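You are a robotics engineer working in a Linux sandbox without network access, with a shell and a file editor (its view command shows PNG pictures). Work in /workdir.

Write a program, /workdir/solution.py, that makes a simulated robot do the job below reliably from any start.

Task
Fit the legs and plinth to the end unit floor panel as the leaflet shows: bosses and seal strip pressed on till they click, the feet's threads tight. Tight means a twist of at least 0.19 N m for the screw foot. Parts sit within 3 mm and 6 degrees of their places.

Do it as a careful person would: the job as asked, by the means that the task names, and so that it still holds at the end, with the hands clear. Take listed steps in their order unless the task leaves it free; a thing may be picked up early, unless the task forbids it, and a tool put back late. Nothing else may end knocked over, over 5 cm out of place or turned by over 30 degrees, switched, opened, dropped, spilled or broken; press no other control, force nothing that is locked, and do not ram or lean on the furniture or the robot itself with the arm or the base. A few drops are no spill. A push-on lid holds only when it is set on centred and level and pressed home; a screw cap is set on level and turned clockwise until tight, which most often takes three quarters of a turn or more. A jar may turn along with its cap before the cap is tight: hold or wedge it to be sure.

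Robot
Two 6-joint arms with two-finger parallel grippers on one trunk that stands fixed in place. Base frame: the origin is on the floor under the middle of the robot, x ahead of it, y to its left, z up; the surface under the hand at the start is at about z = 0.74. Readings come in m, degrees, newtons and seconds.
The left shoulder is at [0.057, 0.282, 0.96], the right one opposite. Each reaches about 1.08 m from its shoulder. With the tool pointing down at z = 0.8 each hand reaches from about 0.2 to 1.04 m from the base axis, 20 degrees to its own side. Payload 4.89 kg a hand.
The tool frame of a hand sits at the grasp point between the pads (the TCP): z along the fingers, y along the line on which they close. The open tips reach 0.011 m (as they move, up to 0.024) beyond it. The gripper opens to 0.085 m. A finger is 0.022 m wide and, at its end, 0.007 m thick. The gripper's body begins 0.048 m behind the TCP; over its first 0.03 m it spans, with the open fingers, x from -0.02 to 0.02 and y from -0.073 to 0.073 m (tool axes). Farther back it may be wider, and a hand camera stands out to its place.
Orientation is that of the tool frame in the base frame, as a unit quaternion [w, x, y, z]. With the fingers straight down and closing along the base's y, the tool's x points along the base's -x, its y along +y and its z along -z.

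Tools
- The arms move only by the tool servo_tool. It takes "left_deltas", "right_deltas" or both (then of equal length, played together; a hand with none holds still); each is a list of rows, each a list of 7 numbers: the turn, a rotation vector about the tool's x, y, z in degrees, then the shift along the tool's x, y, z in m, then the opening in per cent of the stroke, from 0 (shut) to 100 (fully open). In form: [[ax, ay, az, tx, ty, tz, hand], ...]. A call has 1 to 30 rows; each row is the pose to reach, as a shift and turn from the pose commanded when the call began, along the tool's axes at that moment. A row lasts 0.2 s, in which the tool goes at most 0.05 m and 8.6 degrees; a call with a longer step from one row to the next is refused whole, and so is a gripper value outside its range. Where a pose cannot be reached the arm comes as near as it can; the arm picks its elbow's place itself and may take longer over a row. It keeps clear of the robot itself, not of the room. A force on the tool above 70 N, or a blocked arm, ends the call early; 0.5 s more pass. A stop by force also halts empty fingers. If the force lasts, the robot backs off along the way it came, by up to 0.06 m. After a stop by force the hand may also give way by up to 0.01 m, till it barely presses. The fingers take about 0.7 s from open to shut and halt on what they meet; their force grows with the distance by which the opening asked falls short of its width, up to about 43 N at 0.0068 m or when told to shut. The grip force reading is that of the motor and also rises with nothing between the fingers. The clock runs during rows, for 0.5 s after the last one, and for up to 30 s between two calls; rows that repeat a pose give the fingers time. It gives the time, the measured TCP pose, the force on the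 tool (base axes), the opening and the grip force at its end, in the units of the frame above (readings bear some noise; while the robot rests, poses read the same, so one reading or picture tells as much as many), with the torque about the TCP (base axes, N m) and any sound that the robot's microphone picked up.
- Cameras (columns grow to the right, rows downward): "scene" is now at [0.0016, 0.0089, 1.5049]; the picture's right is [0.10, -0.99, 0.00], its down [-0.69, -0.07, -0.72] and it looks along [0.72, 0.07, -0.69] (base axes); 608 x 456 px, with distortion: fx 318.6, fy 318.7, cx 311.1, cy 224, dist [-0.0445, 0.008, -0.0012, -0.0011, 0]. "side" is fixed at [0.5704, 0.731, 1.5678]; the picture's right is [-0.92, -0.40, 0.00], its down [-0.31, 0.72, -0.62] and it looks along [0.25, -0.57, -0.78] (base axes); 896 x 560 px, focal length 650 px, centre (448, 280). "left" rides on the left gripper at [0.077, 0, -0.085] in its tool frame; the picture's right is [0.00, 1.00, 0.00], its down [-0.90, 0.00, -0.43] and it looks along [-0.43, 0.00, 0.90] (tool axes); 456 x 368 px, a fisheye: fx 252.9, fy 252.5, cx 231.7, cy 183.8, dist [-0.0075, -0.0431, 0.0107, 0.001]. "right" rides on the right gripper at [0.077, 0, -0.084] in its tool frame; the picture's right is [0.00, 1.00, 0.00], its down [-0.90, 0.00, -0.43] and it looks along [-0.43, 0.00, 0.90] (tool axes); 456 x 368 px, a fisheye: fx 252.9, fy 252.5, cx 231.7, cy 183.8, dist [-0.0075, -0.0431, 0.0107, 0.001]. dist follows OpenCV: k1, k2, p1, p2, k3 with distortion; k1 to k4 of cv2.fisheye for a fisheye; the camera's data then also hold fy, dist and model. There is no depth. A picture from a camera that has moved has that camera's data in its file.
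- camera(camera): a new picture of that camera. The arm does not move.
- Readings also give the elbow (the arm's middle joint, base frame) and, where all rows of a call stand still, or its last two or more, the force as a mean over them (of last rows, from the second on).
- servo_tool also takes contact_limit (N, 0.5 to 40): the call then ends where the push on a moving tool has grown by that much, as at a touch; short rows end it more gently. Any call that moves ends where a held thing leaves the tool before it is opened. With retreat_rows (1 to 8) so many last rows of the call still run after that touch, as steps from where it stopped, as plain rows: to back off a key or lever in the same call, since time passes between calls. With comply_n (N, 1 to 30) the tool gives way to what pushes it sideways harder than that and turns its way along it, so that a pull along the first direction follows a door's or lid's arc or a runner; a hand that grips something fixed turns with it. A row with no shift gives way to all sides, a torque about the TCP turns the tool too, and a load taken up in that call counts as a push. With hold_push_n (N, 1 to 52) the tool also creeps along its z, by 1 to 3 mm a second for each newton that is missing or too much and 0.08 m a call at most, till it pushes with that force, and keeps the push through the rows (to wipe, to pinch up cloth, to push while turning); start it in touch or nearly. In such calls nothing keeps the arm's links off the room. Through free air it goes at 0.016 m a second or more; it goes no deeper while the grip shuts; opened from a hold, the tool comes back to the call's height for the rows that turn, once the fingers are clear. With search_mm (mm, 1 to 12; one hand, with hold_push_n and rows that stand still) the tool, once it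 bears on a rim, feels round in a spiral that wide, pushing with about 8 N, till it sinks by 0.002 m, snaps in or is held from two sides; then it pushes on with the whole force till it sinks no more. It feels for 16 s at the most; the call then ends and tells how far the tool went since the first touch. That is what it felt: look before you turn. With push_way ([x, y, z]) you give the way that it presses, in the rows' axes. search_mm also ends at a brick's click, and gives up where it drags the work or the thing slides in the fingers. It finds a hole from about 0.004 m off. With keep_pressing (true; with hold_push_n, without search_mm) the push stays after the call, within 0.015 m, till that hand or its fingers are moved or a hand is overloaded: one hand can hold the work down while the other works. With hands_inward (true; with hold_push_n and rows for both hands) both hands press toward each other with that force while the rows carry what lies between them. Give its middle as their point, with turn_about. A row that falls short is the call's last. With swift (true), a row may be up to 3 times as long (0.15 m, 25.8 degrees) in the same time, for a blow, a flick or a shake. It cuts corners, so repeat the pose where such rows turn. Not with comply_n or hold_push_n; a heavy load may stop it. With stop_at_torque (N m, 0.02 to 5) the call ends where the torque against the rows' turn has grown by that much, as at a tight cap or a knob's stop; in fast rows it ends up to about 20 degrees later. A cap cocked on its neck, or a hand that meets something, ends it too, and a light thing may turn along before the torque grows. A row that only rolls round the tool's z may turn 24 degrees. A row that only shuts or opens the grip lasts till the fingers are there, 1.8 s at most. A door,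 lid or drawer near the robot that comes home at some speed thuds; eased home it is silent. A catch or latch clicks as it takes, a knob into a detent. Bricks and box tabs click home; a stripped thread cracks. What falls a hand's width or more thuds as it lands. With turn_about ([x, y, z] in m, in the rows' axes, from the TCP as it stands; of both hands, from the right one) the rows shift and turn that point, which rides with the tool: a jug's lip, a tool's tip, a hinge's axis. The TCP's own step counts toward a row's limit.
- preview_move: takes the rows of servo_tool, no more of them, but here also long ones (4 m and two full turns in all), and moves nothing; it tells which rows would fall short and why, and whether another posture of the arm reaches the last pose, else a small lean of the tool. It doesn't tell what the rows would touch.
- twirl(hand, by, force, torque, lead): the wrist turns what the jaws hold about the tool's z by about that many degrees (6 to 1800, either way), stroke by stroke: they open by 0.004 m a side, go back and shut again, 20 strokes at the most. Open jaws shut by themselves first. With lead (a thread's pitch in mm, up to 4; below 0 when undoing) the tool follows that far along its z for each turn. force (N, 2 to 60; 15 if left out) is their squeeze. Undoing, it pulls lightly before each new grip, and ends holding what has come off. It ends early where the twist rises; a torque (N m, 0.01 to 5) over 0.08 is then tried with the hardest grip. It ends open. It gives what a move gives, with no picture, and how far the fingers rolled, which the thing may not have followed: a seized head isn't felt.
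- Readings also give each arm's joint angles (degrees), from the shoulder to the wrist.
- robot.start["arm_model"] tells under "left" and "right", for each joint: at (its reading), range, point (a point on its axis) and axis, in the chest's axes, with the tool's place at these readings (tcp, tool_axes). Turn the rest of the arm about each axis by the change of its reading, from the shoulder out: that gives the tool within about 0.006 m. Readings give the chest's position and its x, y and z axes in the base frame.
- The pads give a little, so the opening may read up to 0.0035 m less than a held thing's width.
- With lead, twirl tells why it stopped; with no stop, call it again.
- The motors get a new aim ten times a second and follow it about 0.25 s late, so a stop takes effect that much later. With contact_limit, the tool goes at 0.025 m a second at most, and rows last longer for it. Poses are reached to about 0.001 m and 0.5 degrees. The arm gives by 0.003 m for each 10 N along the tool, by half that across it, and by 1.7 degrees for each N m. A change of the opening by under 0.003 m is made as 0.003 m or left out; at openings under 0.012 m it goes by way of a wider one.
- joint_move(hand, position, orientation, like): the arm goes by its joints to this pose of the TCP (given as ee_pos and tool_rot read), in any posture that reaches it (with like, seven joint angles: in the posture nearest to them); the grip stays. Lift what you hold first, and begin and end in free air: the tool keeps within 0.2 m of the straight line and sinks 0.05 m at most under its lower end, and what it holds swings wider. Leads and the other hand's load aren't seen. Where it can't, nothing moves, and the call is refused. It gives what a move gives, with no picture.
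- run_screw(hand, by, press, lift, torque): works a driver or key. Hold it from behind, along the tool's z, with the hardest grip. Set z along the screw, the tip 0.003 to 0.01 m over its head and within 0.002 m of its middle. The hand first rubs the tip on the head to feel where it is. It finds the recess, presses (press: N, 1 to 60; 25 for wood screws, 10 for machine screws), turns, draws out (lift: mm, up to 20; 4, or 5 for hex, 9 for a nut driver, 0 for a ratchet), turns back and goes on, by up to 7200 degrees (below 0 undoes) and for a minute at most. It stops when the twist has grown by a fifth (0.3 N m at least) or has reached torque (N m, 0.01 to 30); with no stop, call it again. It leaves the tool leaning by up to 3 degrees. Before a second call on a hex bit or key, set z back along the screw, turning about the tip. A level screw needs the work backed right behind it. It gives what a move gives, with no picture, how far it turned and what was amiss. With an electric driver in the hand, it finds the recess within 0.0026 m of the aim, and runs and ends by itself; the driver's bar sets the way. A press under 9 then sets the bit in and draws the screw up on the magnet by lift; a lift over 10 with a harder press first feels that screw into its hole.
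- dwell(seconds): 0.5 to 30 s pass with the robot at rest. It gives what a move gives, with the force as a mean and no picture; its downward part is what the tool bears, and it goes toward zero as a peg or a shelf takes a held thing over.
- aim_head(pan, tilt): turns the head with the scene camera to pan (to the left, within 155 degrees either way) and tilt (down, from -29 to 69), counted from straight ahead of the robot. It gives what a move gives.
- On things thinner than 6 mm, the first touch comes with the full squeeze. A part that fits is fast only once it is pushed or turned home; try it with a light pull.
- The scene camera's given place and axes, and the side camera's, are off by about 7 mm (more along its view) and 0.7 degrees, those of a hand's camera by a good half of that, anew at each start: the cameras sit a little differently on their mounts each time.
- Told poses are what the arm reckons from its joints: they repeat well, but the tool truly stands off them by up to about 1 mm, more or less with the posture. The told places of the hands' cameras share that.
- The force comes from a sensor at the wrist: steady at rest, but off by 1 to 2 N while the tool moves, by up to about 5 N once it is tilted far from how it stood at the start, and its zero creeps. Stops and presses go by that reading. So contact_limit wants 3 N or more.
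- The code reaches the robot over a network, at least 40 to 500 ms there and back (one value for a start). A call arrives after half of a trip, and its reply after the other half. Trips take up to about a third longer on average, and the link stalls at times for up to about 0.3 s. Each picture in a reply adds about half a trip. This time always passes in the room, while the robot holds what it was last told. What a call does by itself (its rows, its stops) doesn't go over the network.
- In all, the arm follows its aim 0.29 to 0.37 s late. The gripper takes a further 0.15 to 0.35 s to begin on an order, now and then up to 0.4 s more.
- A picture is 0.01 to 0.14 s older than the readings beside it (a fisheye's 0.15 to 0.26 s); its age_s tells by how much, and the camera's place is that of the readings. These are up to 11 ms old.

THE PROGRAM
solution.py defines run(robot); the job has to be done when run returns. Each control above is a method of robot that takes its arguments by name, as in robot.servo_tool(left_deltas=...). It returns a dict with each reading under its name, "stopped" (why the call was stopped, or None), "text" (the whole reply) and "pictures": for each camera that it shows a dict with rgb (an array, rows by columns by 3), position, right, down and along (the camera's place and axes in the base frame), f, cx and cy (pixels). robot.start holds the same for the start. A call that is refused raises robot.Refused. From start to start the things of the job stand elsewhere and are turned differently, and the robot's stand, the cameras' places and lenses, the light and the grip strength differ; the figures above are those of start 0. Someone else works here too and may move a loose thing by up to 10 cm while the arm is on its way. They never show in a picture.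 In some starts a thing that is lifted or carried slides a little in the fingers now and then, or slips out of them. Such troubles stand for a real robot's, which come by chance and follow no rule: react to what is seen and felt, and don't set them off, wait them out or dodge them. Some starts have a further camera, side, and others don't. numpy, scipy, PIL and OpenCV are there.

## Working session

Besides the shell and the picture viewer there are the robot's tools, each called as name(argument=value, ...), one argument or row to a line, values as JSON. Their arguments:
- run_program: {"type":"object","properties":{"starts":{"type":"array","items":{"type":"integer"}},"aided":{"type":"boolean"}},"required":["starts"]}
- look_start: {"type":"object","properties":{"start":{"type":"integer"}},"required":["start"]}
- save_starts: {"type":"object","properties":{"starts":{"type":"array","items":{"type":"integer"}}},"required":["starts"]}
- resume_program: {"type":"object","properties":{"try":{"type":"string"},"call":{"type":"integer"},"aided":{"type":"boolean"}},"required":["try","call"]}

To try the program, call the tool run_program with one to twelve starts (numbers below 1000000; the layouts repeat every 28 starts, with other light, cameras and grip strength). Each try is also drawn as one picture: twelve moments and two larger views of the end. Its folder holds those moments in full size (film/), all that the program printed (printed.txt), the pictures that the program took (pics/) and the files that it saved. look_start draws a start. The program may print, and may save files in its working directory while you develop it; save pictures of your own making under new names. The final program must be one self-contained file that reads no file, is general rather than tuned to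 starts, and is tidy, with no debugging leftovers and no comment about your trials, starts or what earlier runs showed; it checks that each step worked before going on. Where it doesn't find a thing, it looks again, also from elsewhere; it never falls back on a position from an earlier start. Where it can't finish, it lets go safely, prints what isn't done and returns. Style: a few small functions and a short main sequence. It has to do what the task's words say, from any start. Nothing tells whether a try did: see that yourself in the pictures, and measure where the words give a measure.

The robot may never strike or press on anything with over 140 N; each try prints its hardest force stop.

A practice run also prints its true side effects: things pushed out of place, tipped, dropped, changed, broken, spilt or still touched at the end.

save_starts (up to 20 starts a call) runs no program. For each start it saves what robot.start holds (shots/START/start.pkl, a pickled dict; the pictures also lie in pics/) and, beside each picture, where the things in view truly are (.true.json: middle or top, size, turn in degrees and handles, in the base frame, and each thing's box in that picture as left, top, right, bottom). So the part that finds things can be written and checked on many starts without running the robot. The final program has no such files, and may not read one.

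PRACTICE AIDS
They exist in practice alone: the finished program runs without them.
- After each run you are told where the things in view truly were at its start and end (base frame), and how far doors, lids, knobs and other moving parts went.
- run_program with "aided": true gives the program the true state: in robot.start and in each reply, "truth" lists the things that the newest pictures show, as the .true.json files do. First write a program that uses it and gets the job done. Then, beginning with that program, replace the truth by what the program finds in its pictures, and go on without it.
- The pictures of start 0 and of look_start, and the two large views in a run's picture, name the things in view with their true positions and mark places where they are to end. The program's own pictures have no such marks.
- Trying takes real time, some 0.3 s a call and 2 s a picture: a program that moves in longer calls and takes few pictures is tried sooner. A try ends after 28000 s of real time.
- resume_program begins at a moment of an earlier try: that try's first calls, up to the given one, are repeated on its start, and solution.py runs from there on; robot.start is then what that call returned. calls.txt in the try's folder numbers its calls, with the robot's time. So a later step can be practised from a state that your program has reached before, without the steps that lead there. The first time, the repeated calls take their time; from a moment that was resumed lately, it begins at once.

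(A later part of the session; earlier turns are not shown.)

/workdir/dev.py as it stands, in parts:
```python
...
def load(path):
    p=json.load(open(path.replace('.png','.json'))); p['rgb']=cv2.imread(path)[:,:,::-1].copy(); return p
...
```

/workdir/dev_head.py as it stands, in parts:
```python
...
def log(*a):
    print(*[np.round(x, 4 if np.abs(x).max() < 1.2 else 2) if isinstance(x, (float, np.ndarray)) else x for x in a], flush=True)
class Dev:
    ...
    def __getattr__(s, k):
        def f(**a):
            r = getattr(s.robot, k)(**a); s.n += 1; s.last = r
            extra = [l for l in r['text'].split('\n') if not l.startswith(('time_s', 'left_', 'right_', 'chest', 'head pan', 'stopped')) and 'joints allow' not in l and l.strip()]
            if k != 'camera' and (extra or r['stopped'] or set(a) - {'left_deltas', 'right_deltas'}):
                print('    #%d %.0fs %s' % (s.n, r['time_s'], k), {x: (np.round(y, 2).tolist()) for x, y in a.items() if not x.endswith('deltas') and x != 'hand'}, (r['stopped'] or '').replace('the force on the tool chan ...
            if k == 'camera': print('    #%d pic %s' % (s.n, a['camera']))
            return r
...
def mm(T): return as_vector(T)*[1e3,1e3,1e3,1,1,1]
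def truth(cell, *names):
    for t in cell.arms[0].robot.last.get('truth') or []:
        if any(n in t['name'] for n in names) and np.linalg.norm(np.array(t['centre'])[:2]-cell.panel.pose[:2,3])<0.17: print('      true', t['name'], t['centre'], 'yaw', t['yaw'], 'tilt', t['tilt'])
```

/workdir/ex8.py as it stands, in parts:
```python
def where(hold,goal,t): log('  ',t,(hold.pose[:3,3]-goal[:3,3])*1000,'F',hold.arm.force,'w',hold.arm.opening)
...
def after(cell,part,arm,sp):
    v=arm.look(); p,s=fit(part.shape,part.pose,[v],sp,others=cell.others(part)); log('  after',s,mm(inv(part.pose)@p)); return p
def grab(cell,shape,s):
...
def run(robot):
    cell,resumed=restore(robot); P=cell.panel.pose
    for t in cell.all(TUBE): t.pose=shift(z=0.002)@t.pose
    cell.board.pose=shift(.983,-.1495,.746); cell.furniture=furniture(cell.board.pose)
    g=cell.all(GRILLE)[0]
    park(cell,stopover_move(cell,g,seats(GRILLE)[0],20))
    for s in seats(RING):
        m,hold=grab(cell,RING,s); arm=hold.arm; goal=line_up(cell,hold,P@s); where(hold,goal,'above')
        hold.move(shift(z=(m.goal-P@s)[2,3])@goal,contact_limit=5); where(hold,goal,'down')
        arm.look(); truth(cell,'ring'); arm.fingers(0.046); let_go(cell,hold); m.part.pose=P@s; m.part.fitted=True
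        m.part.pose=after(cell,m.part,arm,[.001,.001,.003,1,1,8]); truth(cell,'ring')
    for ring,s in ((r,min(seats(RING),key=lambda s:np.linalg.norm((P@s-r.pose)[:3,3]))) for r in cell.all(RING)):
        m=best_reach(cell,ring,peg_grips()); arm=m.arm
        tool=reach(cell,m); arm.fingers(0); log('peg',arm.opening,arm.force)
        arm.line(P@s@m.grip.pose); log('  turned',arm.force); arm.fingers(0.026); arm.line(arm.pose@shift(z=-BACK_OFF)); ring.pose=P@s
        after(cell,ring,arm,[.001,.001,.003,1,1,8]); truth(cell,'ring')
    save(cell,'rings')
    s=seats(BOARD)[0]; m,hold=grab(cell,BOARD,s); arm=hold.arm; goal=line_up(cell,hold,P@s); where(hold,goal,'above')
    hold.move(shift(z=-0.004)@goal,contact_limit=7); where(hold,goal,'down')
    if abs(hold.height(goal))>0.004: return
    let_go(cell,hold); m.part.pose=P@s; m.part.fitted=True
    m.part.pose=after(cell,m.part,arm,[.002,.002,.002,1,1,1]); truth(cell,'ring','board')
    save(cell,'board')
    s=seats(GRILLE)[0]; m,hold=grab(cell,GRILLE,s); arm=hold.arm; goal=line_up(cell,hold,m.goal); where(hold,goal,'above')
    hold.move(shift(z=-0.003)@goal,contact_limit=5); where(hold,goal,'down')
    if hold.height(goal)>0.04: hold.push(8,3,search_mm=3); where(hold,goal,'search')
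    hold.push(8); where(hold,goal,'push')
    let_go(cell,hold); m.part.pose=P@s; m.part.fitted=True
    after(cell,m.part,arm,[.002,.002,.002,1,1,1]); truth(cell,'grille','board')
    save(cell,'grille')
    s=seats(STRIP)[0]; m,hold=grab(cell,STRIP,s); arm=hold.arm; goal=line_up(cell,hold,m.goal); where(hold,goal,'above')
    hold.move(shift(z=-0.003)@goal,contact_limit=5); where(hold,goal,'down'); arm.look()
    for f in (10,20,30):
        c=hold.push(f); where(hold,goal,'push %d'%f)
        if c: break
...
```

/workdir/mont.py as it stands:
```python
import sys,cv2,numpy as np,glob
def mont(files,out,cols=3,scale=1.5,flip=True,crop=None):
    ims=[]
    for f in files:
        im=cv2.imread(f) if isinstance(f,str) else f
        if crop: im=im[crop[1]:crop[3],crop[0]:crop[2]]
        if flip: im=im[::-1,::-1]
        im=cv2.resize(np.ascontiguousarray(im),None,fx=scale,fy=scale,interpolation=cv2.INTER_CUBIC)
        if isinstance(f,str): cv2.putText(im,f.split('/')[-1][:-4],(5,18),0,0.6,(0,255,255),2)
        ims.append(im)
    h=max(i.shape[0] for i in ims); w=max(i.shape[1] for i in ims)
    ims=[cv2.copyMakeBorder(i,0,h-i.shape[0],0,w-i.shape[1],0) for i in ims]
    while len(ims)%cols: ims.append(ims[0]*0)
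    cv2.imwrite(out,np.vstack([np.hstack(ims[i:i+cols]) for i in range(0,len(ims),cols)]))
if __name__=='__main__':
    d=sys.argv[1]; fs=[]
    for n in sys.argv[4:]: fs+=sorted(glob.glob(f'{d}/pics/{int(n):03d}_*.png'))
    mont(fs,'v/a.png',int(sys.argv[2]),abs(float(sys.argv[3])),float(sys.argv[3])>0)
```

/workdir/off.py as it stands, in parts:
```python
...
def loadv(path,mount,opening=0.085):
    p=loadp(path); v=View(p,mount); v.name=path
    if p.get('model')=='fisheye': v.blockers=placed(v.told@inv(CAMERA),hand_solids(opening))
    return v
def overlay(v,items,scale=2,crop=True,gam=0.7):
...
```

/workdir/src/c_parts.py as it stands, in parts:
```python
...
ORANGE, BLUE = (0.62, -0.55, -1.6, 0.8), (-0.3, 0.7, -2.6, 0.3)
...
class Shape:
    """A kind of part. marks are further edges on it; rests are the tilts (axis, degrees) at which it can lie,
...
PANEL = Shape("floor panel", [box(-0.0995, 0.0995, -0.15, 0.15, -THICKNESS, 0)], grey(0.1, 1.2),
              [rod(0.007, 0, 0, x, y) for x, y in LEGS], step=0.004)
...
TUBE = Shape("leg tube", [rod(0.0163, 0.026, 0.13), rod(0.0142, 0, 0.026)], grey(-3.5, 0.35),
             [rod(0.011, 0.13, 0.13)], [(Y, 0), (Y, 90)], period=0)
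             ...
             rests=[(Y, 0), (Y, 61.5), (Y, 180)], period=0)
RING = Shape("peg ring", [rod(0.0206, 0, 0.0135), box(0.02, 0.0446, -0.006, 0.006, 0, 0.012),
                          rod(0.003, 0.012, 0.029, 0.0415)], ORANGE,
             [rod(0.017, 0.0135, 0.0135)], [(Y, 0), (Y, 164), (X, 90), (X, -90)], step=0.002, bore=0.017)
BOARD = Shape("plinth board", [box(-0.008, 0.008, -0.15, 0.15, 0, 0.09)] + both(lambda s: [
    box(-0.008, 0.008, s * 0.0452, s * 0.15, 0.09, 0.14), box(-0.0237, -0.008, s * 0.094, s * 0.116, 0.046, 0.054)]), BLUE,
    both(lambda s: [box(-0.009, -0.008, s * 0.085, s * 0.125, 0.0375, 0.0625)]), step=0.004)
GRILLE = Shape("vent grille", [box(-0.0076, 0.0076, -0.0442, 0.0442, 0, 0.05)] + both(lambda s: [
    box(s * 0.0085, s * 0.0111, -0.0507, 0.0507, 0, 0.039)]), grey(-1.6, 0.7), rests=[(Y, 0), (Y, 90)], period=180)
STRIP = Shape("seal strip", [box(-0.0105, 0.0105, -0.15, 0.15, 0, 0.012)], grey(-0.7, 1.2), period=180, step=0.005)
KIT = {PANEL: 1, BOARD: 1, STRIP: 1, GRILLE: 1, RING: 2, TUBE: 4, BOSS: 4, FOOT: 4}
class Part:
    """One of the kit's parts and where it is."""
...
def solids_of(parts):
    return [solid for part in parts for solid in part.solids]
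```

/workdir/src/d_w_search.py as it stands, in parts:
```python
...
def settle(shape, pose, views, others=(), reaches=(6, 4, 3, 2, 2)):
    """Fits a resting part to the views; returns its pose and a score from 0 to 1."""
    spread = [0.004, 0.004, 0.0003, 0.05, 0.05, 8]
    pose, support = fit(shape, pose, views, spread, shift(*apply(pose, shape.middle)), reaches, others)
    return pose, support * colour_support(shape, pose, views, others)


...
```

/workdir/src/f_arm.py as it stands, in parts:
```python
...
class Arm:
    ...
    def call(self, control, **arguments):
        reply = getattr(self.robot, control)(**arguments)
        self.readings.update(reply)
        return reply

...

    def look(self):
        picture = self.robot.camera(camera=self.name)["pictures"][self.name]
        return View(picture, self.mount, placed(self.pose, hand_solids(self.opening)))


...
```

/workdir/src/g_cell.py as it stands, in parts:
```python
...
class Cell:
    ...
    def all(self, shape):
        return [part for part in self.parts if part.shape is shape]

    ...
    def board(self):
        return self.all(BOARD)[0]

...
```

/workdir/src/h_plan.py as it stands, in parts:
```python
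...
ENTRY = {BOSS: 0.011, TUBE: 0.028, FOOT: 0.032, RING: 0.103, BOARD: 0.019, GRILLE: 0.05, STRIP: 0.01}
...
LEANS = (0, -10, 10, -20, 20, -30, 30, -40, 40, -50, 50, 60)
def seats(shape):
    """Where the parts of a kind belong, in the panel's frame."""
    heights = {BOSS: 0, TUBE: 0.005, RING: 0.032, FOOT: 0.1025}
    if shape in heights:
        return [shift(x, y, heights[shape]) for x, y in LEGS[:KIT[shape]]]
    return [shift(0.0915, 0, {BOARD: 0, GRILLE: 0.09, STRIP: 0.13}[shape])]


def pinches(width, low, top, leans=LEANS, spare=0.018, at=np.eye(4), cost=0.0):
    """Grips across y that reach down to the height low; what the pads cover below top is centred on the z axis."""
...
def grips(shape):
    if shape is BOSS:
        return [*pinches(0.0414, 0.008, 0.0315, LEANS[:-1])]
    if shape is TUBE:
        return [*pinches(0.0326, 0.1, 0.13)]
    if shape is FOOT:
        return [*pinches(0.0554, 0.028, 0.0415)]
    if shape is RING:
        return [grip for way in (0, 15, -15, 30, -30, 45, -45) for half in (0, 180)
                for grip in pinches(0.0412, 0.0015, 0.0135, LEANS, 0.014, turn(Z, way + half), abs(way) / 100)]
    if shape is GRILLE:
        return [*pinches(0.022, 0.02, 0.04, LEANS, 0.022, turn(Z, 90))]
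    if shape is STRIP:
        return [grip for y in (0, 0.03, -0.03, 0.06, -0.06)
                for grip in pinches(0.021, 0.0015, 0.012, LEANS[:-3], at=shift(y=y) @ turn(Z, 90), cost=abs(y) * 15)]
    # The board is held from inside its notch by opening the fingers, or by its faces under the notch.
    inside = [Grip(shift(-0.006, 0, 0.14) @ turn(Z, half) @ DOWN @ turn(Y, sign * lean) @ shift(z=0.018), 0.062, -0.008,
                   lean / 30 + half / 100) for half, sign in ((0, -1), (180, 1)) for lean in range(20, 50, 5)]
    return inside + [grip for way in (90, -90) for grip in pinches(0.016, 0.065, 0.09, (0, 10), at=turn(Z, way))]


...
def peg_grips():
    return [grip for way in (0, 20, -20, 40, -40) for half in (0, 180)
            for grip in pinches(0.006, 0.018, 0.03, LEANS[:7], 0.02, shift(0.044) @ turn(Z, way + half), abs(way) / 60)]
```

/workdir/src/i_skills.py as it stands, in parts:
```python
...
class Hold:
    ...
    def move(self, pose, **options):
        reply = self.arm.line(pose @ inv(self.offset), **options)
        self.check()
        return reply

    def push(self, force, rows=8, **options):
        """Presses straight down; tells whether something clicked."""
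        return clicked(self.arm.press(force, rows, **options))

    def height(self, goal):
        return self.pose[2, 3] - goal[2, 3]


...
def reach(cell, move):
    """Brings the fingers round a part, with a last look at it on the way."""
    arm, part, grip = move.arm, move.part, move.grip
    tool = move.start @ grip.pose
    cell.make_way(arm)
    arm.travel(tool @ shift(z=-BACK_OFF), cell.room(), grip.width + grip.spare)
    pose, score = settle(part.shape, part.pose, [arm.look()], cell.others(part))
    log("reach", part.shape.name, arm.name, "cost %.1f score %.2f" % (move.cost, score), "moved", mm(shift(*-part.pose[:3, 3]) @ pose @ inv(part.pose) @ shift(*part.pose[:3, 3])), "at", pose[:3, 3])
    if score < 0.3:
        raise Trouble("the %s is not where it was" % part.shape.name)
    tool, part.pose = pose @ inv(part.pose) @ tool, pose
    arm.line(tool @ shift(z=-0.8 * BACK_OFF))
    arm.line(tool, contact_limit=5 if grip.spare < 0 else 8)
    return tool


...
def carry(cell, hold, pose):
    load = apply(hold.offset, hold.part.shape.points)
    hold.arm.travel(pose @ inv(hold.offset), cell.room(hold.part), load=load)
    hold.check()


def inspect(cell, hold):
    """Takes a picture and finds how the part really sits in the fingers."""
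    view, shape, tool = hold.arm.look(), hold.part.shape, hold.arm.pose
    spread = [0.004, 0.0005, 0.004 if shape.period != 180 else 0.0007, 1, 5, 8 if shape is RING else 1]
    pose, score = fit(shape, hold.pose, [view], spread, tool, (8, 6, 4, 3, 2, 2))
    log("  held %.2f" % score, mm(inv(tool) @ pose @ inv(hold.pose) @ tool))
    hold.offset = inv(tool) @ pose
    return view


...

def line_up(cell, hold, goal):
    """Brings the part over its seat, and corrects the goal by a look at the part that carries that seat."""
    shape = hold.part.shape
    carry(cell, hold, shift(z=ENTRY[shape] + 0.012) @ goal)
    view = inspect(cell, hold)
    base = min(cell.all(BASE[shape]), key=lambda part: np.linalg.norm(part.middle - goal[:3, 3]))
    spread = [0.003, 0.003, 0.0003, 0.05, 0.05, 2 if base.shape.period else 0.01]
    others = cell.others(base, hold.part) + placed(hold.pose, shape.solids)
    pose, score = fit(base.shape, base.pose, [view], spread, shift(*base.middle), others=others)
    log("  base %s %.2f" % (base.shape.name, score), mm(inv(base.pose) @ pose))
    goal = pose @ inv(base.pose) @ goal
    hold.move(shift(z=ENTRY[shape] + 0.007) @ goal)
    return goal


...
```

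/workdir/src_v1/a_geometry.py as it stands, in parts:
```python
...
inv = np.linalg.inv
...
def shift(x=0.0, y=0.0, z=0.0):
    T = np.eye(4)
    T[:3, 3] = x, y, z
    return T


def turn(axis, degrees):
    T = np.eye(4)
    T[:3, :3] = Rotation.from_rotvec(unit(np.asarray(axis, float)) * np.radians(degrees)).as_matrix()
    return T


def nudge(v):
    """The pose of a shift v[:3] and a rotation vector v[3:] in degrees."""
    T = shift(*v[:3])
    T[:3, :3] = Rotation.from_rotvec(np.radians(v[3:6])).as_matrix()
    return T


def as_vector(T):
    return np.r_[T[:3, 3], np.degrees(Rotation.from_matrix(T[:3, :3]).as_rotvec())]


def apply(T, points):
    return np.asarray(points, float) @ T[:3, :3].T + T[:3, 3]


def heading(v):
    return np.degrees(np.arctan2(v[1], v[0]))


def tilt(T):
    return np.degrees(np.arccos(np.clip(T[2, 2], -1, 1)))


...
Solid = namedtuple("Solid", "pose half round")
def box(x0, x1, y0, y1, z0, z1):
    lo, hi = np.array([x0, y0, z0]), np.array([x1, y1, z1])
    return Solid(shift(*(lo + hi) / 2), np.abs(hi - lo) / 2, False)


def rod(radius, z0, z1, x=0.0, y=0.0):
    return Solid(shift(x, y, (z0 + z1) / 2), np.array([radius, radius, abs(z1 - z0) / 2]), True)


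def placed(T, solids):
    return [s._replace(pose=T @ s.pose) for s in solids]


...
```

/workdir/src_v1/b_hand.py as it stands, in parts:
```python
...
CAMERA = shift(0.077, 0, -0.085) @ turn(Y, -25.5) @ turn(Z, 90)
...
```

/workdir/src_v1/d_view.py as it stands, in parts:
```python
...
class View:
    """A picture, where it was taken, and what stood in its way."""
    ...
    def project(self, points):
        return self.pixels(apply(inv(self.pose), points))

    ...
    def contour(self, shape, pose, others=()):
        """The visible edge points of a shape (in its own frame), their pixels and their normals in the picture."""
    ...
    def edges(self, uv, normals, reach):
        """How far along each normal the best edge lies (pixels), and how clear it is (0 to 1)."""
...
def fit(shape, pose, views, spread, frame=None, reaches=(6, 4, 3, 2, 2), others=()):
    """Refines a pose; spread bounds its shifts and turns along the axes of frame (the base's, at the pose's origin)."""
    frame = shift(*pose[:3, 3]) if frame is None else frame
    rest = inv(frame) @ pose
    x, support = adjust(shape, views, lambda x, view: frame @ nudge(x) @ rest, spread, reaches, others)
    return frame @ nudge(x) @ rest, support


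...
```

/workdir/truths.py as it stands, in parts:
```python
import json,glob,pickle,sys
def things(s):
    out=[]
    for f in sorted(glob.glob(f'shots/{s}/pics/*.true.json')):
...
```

View /workdir/v/a.png

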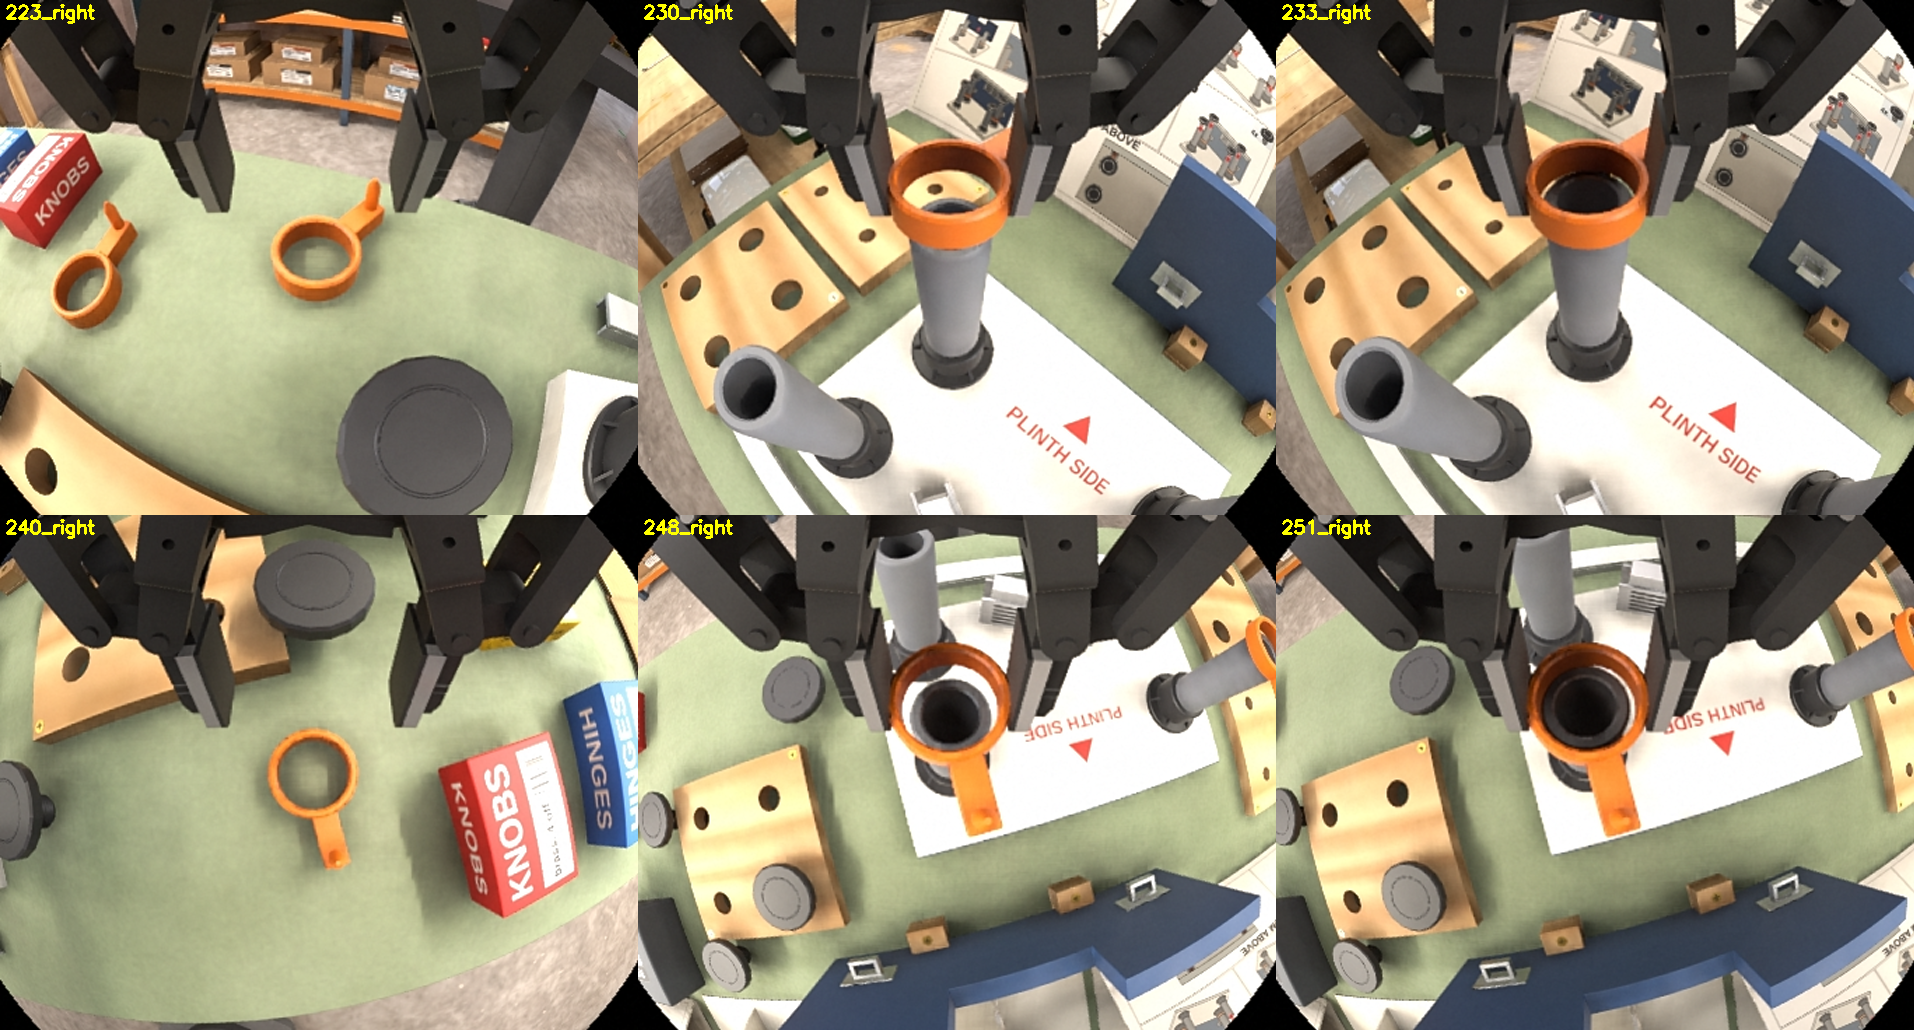

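```bash
cd /workdir; export OMP_NUM_THREADS=1; cat >> off.py <<'EOF'
def multifit(mk,par,items,reaches=(5,4,3,2,2,2),fixed=()):
    """items: (view, pose, spread(6, in pose's own frame)); shared shape parameters"""
    names=[k for k in par if k not in fixed]; n=len(names); sp=np.r_[[.002]*n,np.concatenate([i[2] for i in items])]; x=np.zeros(len(sp))
    def P(x): return {**par,**{k:par[k]+x[i] for i,k in enumerate(names)}}
    for reach in reaches:
        sh=mk(P(x)); ash=[mk(P(x+d)) for d in np.diag(sp*1e-3)[:n]]; R=[];E=[];W=[]
        for j,(vw,T0,_) in enumerate(items):
            o=n+6*j; T=T0@nudge(x[o:o+6])
            for k,s in enumerate(sh.drawn):
                keep=sh.drawn; sh.drawn=[s]; pts,uv,nr=vw.contour(sh,T); sh.drawn=keep
                if len(pts)<2: continue
                e,c=vw.edges(uv,nr,reach); loc=apply(inv(s.pose),pts)/(s.half+1e-12); J=np.zeros((len(pts),len(x)))
                for i,b in enumerate(ash): J[:,i]=((vw.project(apply(T@b.drawn[k].pose,loc*(b.drawn[k].half+1e-12)))-uv)*nr).sum(1)*1e3
                for i in range(6): J[:,o+i]=((vw.project(apply(T0@nudge(x[o:o+6]+np.eye(6)[i]*sp[o+i]*1e-3),pts))-uv)*nr).sum(1)*1e3
                R.append(J);E.append(e);W.append(c)
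        J,e,c=np.vstack(R),np.concatenate(E),np.concatenate(W); st=np.zeros(len(x))
        for width in (reach,.5*reach,.3*reach,.3*reach):
            w=c**2/(1+((e-J@st)/width)**2)**2; st=np.linalg.solve(J.T@(w[:,None]*J)+np.eye(len(x)),J.T@(w*e)-x/sp)
        x=x+st*sp
    print('med',np.median(np.abs(e-J@st)).round(2),{k:round(float(a)*1000,2) for k,a in P(x).items()})
    print((x[n:].reshape(-1,6)*[1e3,1e3,1e3,1,1,1]).round(2))
    return mk(P(x)),[it[1]@nudge(x[n+6*j:n+6*j+6]) for j,it in enumerate(items)]
EOF
cat > t_x.py <<'EOF'
from off import *
import pickle
np.set_printoptions(suppress=True,precision=4)
st=pickle.load(open('runs/007_start2/state_142.pkl','rb')); M=st['arms'][1][0]
L=lambda n,o:loadv(f'runs/013_start2/pics/{n}_right.png',M,o)
items=[]; sp=[.003,.003,.0002,.5,.5,5]
for n,c,yaw in ((223,(0.6721,-0.3273),155),(240,(0.7329,-0.4341),182)):
    v=L(n,.055); T=max((settle(RING,shift(*c,.74)@turn(Z,yaw+d),[v]) for d in (-10,0,10)),key=lambda r:r[1])[0]; items.append((v,T,sp))
for n in (230,248):
    v=L(n,.040); tool=v.told@inv(CAMERA)
    H=min((tool@inv(g.pose) for g in grips(RING)),key=lambda T:tilt(T)+abs(heading(T[:3,0]))); items.append((v,shift(z=-.0007)@H,sp))
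def mk(p): return Shape('r',[rod(p['R'],0,p['h']),box(.02,p['L'],-p['w'],p['w'],p['a0'],p['ah']),rod(p['pr'],p['ah'],p['ph'],p['px'])],ORANGE,[rod(p['r'],p['h'],p['h'])],step=.0015)
sh,Ts=multifit(mk,dict(R=.0206,h=.0135,L=.0446,w=.006,a0=0,ah=.012,pr=.003,ph=.029,px=.0415,r=.017),items)
mont([overlay(i[0],[(sh,T)],4) for i,T in zip(items,Ts)],'v/a.png',4,1,True)
EOF
python3 t_x.py
```

```text
med 0.27 {'R': 20.77, 'h': 12.48, 'L': 44.84, 'w': 5.93, 'a0': -0.15, 'ah': 11.02, 'pr': 3.26, 'ph': 26.63, 'px': 40.09, 'r': 16.98}
[[ 0.51  0.59 -0.04  0.09  0.18 -0.65]
 [-0.1  -0.02 -0.01 -0.03 -0.05 -0.08]
 [ 1.39  2.09  0.08  0.16 -0.19  1.87]
 [ 0.59 -0.62  0.    0.09  0.08  0.32]]
```

View /workdir/v/a.png

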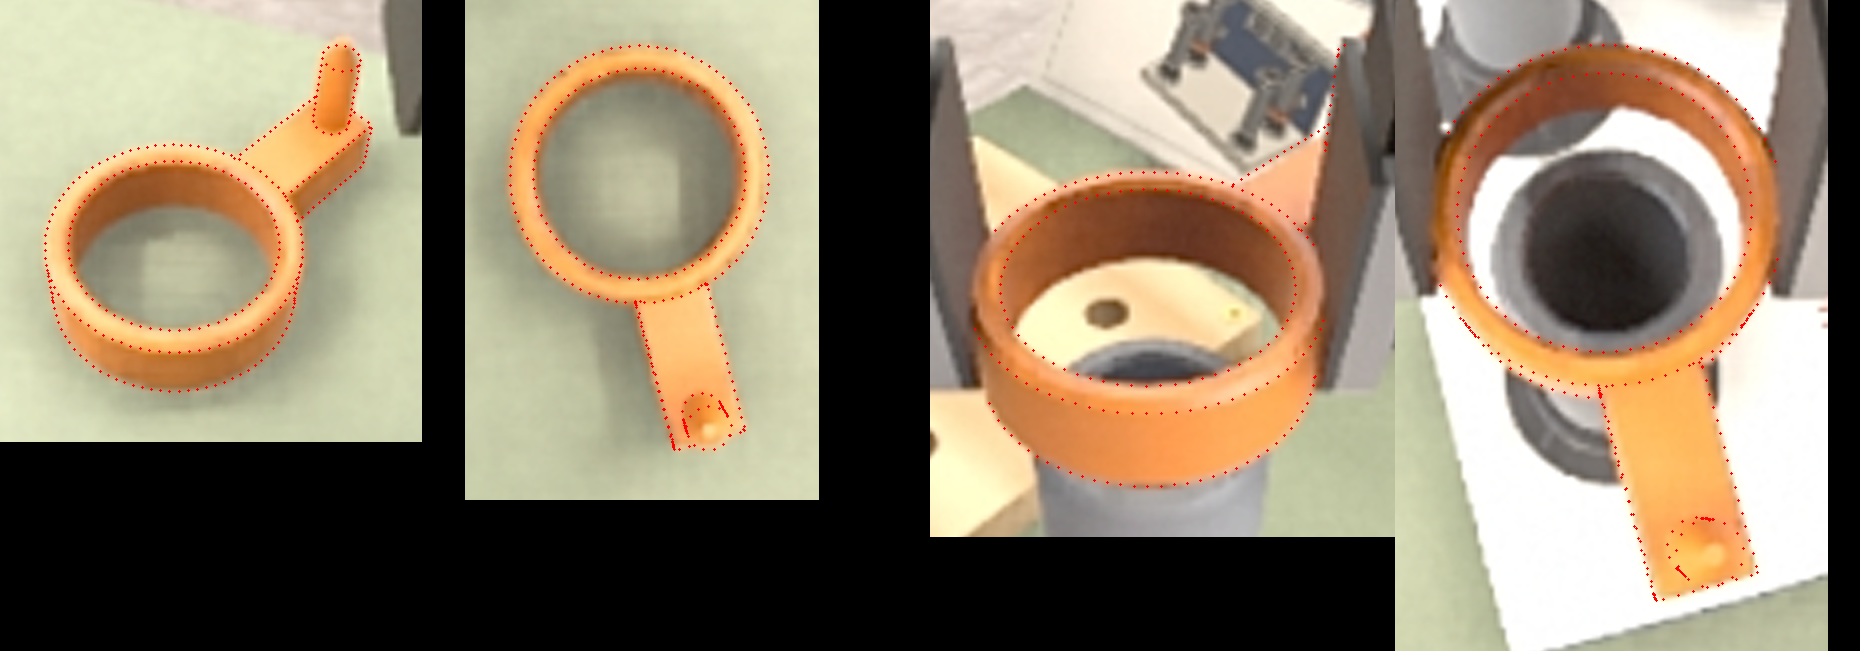

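```bash
cd /workdir; export OMP_NUM_THREADS=1; python3 truths.py 2 | grep -E "ring|tube|grille|foot|board" | head -12; ls runs/013_start2/ runs/013_start2/pics | grep -v png | head -20; cat > t_x.py <<'EOF'
from off import *
import pickle
np.set_printoptions(suppress=True,precision=4)
st=pickle.load(open('runs/007_start2/state_142.pkl','rb')); M=st['arms'][1][0]; print(as_vector(M))
L=lambda n,o:loadv(f'runs/013_start2/pics/{n}_right.png',M,o)
R=Shape('r',[rod(.0207,0,.0125),box(.02,.0448,-.006,.006,0,.011),rod(.0032,.011,.027,.0401)],ORANGE,[rod(.017,.0125,.0125)],step=.0015)
ims=[]
for n,t in ((230,(.8335,.055)),(233,(.8335,.055)),(248,(.8335,-.1555)),(251,(.8335,-.1555))):
    v=L(n,.040); tool=v.told@inv(CAMERA)
    H=shift(z=-.0007)@min((tool@inv(g.pose) for g in grips(RING)),key=lambda T:tilt(T)+abs(heading(T[:3,0])))
    F,s=fit(R,H,[v],[.003,.003,.0002,1,1,5]); F2,s2=fit(R,H,[v],[.003,.003,.004,3,3,5]); print(n,'nominal',as_vector(H),'\n    fit',as_vector(F),round(s,2),'\n   free',as_vector(F2),round(s2,2))
    T=shift(*t,.763); 
    im=overlay(v,[(R,F),(TUBE,T)],4); ims.append(im)
mont(ims,'v/a.png',4,1,True)
EOF
python3 t_x.py
```

```text
    leg tube [0.756, 0.322, 0.805] [0.033, 0.033, 0.13] 170.0 0 [0.74, 0.87] 
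    leg tube [0.887, 0.33, 0.805] [0.033, 0.033, 0.13] -22.0 0 [0.74, 0.87] 
    leg tube [0.631, 0.221, 0.805] [0.033, 0.033, 0.13] 46.0 0 [0.74, 0.87] 
    leg tube [0.745, 0.13, 0.805] [0.033, 0.033, 0.13] -175.0 0 [0.74, 0.87] 
    notched plinth board [0.975, -0.15, 0.816] [0.3, 0.032, 0.14] -90.0 0 [0.746, 0.886] 
    plinth peg ring [0.655, -0.253, 0.755] [0.042, 0.066, 0.031] 61.0 0 [0.74, 0.771] 
    plinth peg ring [0.719, -0.435, 0.755] [0.042, 0.066, 0.031] 92.0 0 [0.74, 0.771] 
    plinth vent grille [0.969, 0.069, 0.765] [0.102, 0.022, 0.05] -110.0 0 [0.74, 0.79] 
    screw foot [0.965, -0.407, 0.761] [0.056, 0.055, 0.042] 86.0 0 [0.74, 0.782] 
    screw foot [0.814, -0.454, 0.761] [0.056, 0.055, 0.042] -128.0 0 [0.74, 0.782] 
    screw foot [0.906, -0.313, 0.761] [0.056, 0.055, 0.042] -90.0 0 [0.74, 0.782] 
runs/013_start2/:
calls.txt
film
pics
printed.txt
solution.py

runs/013_start2/pics:
175_left.json
177_left.json
184_left.json
192_right.json
194_right.json
198_left.json
200_left.json
202_left.json
204_left.json
206_left.json
208_left.json
212_right.json
[-0.0008  0.0026  0.0096  0.1868  0.2802 -0.3264]
230 nominal [0.8332 0.055  0.9046 0.2153 0.1825 0.2264] 
    fit [ 0.8346  0.0571  0.9047  0.4292 -0.0507  2.2186] 0.75 
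   free [0.8342 0.0568 0.905  0.1254 0.4414 2.2556] 0.73
233 nominal [ 0.8324  0.0545  0.8914 -0.2904  0.0781 -2.8998] 
    fit [ 0.8337  0.0564  0.8915 -0.3153  0.2425 -0.8989] 0.74 
   free [ 0.8333  0.0561  0.8919 -0.3632  0.8989 -0.6978] 0.75
248 nominal [ 0.8328 -0.1548  0.9031  0.0226 -0.1418 -0.1812] 
    fit [ 0.8334 -0.1554  0.9031  0.2909  0.2378  0.1967] 0.77 
   free [ 0.8333 -0.1554  0.9031  0.6993  0.7435  0.2326] 0.77
251 nominal [ 0.8332 -0.1542  0.8899 -0.0095 -1.6205 -0.1894] 
    fit [ 0.8338 -0.1548  0.89    0.2999 -1.3487  0.1564] 0.82 
   free [ 0.8338 -0.1548  0.8902  0.4951 -1.1045  0.1773] 0.82
```

View /workdir/v/a.png

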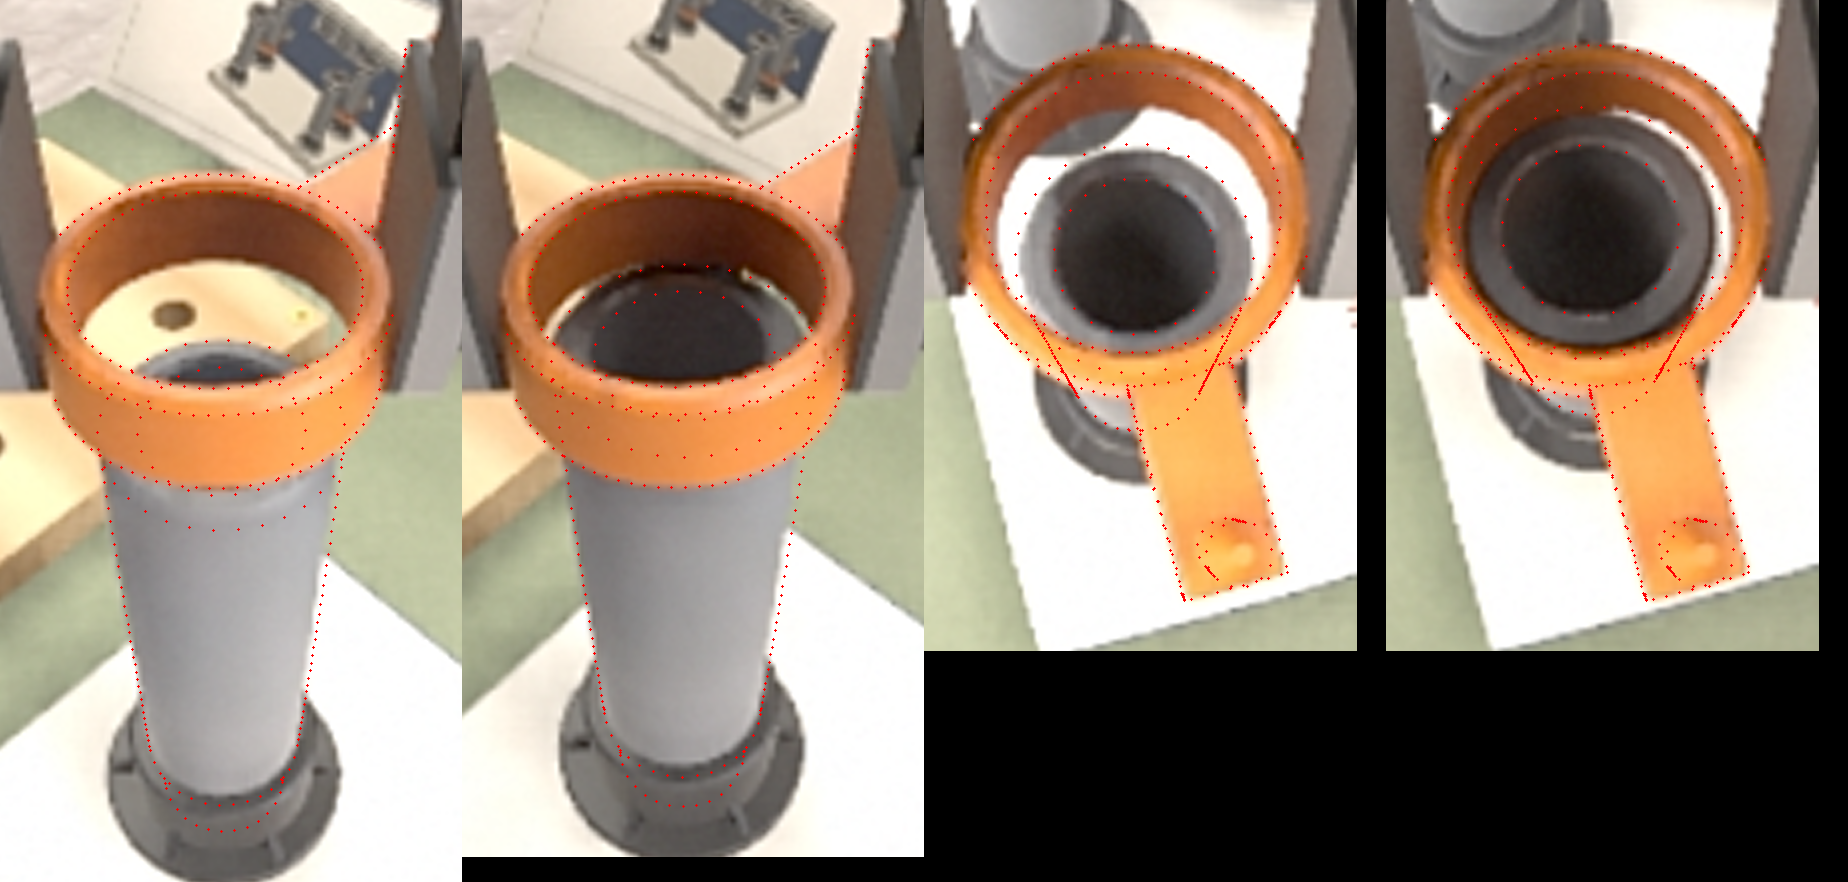

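```bash
cd /workdir; export OMP_NUM_THREADS=1; python3 - <<'EOF'
p='/workdir/src/c_parts.py'; s=open(p).read()
a=s.index('RING = Shape'); b=s.index('BOARD = Shape')
s=s[:a]+'''RING = Shape("peg ring", [rod(0.0207, 0, 0.0125), box(0.02, 0.0448, -0.006, 0.006, 0, 0.011),
                          rod(0.0032, 0.011, 0.027, 0.0401)], ORANGE,
             [rod(0.017, 0.0125, 0.0125)], [(Y, 0), (Y, 164), (X, 90), (X, -90)], step=0.002, bore=0.017)
'''+s[b:]
open(p,'w').write(s)
p='/workdir/src/f_arm.py'; s=open(p).read()
s=s.replace('''    def look(self):
''','''    def look(self):
        self.call("dwell", seconds=0.5)
''')
open(p,'w').write(s)
p='/workdir/dev_head.py'; s=open(p).read()
s=s.replace("if k != 'camera' and (extra or r['stopped'] or set(a) - {'left_deltas', 'right_deltas'}):","if k != 'camera' and (extra and k != 'dwell' or r['stopped'] or set(a) - {'left_deltas', 'right_deltas', 'seconds'}):")
s=s.replace("if k == 'camera': print('    #%d pic %s' % (s.n, a['camera']))","if k == 'camera': s.pic = r['pictures'][a['camera']]")
s+='''
def keep(kind, view, **data):
    """dev: store a picture with what was believed about it"""
    global KEPT
    KEPT = globals().get('KEPT', 0) + 1
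    lens = {k: v for k, v in view.lens.items() if k != 'rgb'}
    png = cv2.imencode('.png', np.asarray(view.lens['rgb'])[:, :, ::-1])[1].tobytes()
    pickle.dump(dict(kind=kind, lens=lens, png=png, mount=view.mount, blockers=[tuple(b) for b in view.blockers], **data), open('k%03d_%s.pkl' % (KEPT, kind), 'wb'))
    return KEPT
def dump(cell): return [(p.shape.name, p.pose.copy(), p.fitted) for p in cell.parts]
'''
open(p,'w').write(s)
p='/workdir/src/h_plan.py'; s=open(p).read()
s=s.replace("pinches(0.0412, 0.0015, 0.0135,","pinches(0.041, 0.0015, 0.0125,").replace("pinches(0.006, 0.018, 0.03, LEANS[:7], 0.02, shift(0.044)","pinches(0.006, 0.017, 0.03, LEANS[:7], 0.02, shift(0.043)")
s=s.replace("return [shift(0.0915, 0,","return [shift(0.0915, 0,")
open(p,'w').write(s)
p='/workdir/src/i_skills.py'; s=open(p).read()
a=s.index('def line_up')
s=s[:a]+'''def sight_assembly(cell, view, others):
    """Corrects the place of the panel, with all that is fitted to it, by a picture; returns the fit's score."""
    panel = cell.panel.pose
    fitted = [part for part in cell.parts if part.fitted]
    whole = Shape("assembly", PANEL.solids + placed(inv(panel), solids_of(fitted)), None, PANEL.marks, step=0.004)
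    others = others + cell.others(cell.panel, *fitted, cell.hold and cell.hold.part)
    pose, score = fit(whole, panel, [view], [0.003, 0.003, 0.001, 0.1, 0.1, 1], others=others)
    log("  assembly %.2f" % score, mm(inv(panel) @ pose))
    return pose, score


def line_up(cell, hold, goal):
    """Brings the part over its seat, and corrects the goal by a look at what it goes onto."""
    shape = hold.part.shape
    carry(cell, hold, shift(z=ENTRY[shape] + 0.014) @ goal)
    view = inspect(cell, hold)
    held = placed(hold.pose, shape.solids)
    change = sight_assembly(cell, view, held)[0] @ inv(cell.panel.pose)
    if shape in (GRILLE, STRIP):
        pose, score = fit(BOARD, change @ cell.board.pose, [view], [0.002, 0.002, 0.0001, 0.05, 0.05, 1],
                          others=held + cell.others(cell.board, hold.part))
        log("  board %.2f" % score, mm(inv(change @ cell.board.pose) @ pose))
        change = pose @ inv(cell.board.pose)
    goal = change @ goal
    hold.move(shift(z=ENTRY[shape] + 0.007) @ goal)
    return goal


'''
s=s.replace('''    pose, score = settle(part.shape, part.pose, [arm.look()], cell.others(part))
    log("reach",''','''    view = arm.look()
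    pose, score = settle(part.shape, part.pose, [view], cell.others(part))
    log("k%d" % keep("hover", view, parts=dump(cell), index=cell.parts.index(part), pose=pose), "reach",''')
s=s.replace('''    log("  held %.2f" % score,''','''    log("  k%d held %.2f" % (keep("held", view, parts=dump(cell), index=cell.parts.index(hold.part), nominal=hold.pose, pose=pose, tool=tool), score),''')
open(p,'w').write(s)
p='/workdir/ex8.py'; s=open(p).read()
s=s.replace("""where(hold,goal,'down')
        arm.look(); truth(cell,'ring');""","""where(hold,goal,'down')
        if hold.height(goal)>0.095:
            hold.push(6,3,search_mm=4); where(hold,goal,'search'); hold.move(shift(z=(m.goal-P@s)[2,3]-hold.height(goal))@hold.pose,contact_limit=5); where(hold,goal,'down')
        arm.look(); truth(cell,'ring');""")
s=s.replace("hold.move(shift(z=-0.003)@goal,contact_limit=5); where(hold,goal,'down')\n    if hold.height(goal)>0.04: hold.push(8,3,search_mm=3); where(hold,goal,'search')","hold.move(shift(z=-0.003)@goal,contact_limit=5); where(hold,goal,'down')\n    if hold.height(goal)>0.04: hold.push(8,3,search_mm=3); where(hold,goal,'search')\n    hold.move(shift(z=-0.003-hold.height(goal))@hold.pose,contact_limit=7); where(hold,goal,'down')")
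s=s.replace("v=arm.look(); p,s=fit(part.shape,part.pose,[v],sp,others=cell.others(part)); log('  after',","v=arm.look(); p,s=fit(part.shape,part.pose,[v],sp,others=cell.others(part)); log('  after k%d'%keep('after',v,parts=dump(cell),index=cell.parts.index(part),pose=p),")
s=s.replace("    for t in cell.all(TUBE): t.pose=shift(z=0.002)@t.pose\n","    for t in cell.all(TUBE): t.pose=shift(z=0.002)@t.pose\n    for a in cell.arms: log(mm(a.mount))\n    for p in cell.parts: p.was,p.fitted=p.fitted,False\n    Q=[p for p in cell.parts if p.was]\n    for p in Q: p.fitted=True\n")
open(p,'w').write(s)
EOF
cat >> off.py <<'EOF'
import pickle
SHAPES={s.name:s for s in KIT}
def loadk(path):
    d=pickle.load(open(path,'rb')); lens=dict(d['lens'],rgb=cv2.imdecode(np.frombuffer(d['png'],np.uint8),1)[:,:,::-1].copy())
    d['view']=View(lens,d['mount'],[Solid(*b) for b in d['blockers']]); d['view'].name=path; ps=[]
    for n,T,f in d.get('parts',()): p=Part(SHAPES[n],T); p.fitted=f; ps.append(p)
    d['parts']=ps; d['part']=ps[d['index']] if 'index' in d else None
    return d
EOF
./build.sh ex8.py runs/007_start2/state_142.pkl
```

```text
(no output)
```

resume_program(
  try="007_start2",
  call=142,
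  aided=true,
)

```text
start 2: the program crashed; ended at 547 s after 99 calls; force stops 0; side effects: none; picture: runs/014_start2/film.png
truly, at the start (base frame, m): end unit floor panel middle [0.8, -0.05, 0.749], turned -90.0 degrees; leg tube middle [0.756, 0.322, 0.805], turned 170.0 degrees; leg tube middle [0.887, 0.33, 0.805], turned -22.0 degrees; leg tube middle [0.631, 0.221, 0.805], turned 46.0 degrees; leg tube middle [0.745, 0.13, 0.805], turned -175.0 degrees; plinth peg ring middle [0.655, -0.253, 0.755], turned 61.0 degrees; plinth peg ring middle [0.719, -0.435, 0.755], turned 92.0 degrees; notched plinth board middle [0.975, -0.15, 0.816], turned -90.0 degrees; plinth vent grille middle [0.969, 0.069, 0.765], turned -110.0 degrees; leg boss middle [0.854, 0.267, 0.768], turned -90.0 degrees; screw foot middle [0.965, -0.407, 0.761], turned 86.0 degrees; leg boss middle [0.854, 0.183, 0.768], turned -90.0 degrees; screw foot middle [0.814, -0.454, 0.761], turned -128.0 degrees; leg boss middle [0.936, 0.267, 0.768], turned -90.0 degrees; screw foot middle [0.906, -0.313, 0.761], turned -90.0 degrees; leg boss middle [0.936, 0.183, 0.768], turned -90.0 degrees
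truly, at the end (base frame, m): end unit floor panel middle [0.8, -0.05, 0.749], turned -90.0 degrees; leg tube middle [0.833, 0.055, 0.828], turned 81.0 degrees; leg tube middle [0.739, 0.054, 0.828], turned -127.0 degrees; leg tube middle [0.833, -0.155, 0.828], turned 11.0 degrees; leg tube middle [0.738, -0.155, 0.828], turned 171.0 degrees; plinth peg ring middle [0.844, 0.054, 0.907], turned -90.0 degrees; plinth peg ring middle [0.845, -0.154, 0.806], turned -83.0 degrees; notched plinth board middle [0.975, -0.15, 0.816], turned -90.0 degrees; plinth vent grille middle [0.736, -0.051, 0.783], turned -115.0 degrees; leg boss middle [0.739, 0.055, 0.769], turned -150.0 degrees; screw foot middle [0.965, -0.407, 0.761], turned 86.0 degrees; leg boss middle [0.834, 0.055, 0.769], turned -105.0 degrees; screw foot middle [0.814, -0.454, 0.761], turned -128.0 degrees; leg boss middle [0.738, -0.155, 0.769], turned -120.0 degrees; screw foot middle [0.906, -0.313, 0.761], turned -90.0 degrees; leg boss middle [0.833, -0.155, 0.769], turned -120.0 degrees
7s servo_tool {'contact_limit': 5} stopped in row 2 (right hand): TOUCH 
   down [ 0.68  0.33 99.87] F [-0.2 -0.3  0.6] w 0.0403
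    #212 494s servo_tool {'hold_push_n': 6, 'push_way': [0.19, 0.0, 0.98], 'search_mm': 4}  the right tool went since the first touch: [-0.0002, 0.0005, -0.0001]
   search [-0.03  0.92 99.6 ] F [ 0.3 -0.6  4.7] w 0.0403
    #213 496s servo_tool {'contact_limit': 5} stopped in row 1 (right hand): TOUCH 
   down [-0.06  0.81 99.77] F [ 0.3 -0.3  1.9] w 0.0403
      true plinth peg ring [0.844, 0.055, 0.907] yaw -91.0 tilt 1
  after k6 0.4222 [ 0.22  1.04  1.58 -0.28  0.09 -2.08]
      true plinth peg ring [0.844, 0.054, 0.907] yaw -90.0 tilt 0
k7 reach peg ring right cost 5.2 score 0.77 moved [-0.7247 -0.2165 -0.0642 -0.0016  0.0008  0.4658] at [ 0.7328 -0.4342  0.7396]
    #225 516s servo_tool {'contact_limit': 8}  
  width 0.0401 off [0.165  0.5942 0.1411] [0.1 0.4 0.6]
  k8 held 0.73 [-0.3323  1.0377  0.991  -0.6984 -0.6351 -0.6688]
  assembly 0.69 [-1.0746 -0.2976 -0.3574  0.0221 -0.0514  0.0459]
   above [ -0.28  -0.25 109.77] F [ 0.   0.2 -0.3] w 0.0401
    #233 535s servo_tool {'contact_limit': 5}  
   down [ 0.53 -0.02 40.48] F [ 0.2  0.1 -0.3] w 0.0401
      true plinth peg ring [0.844, 0.054, 0.907] yaw -90.0 tilt 0
      true plinth peg ring [0.846, -0.156, 0.847] yaw -90.0 tilt 1
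  after k9 0.7322 [ 0.16 -0.07  0.56  0.34  0.67  7.21]
      true plinth peg ring [0.844, 0.054, 0.907] yaw -90.0 tilt 0
      true plinth peg ring [0.845, -0.154, 0.806] yaw -83.0 tilt 0
    #241 546s servo_tool {} stopped in row 5 (right hand): the held thing left the tool; the commanded pose is now the measured one 
Traceback (most recent call last):
  File "solution.py", line 1273, in run
    tool=reach(cell,m); arm.fingers(0); log('peg',arm.opening,arm.force)
  File "solution.py", line 1111, in reach
    arm.travel(tool @ shift(z=-BACK_OFF), cell.room(), grip.width + grip.spare)
    ~~~~~~~~~~^^^^^^^^^^^^^^^^^^^^^^^^^^^^^^^^^^^^^^^^^^^^^^^^^^^^^^^^^^^^^^^^^
  File "solution.py", line 762, in travel
    raise Trouble("the %s arm was stopped: %s" % (self.name, reply["stopped"]))
<run_path>.Trouble: the right arm was stopped: stopped in row 5 (right hand): the held thing left the tool; the commanded pose is now the measured one
```

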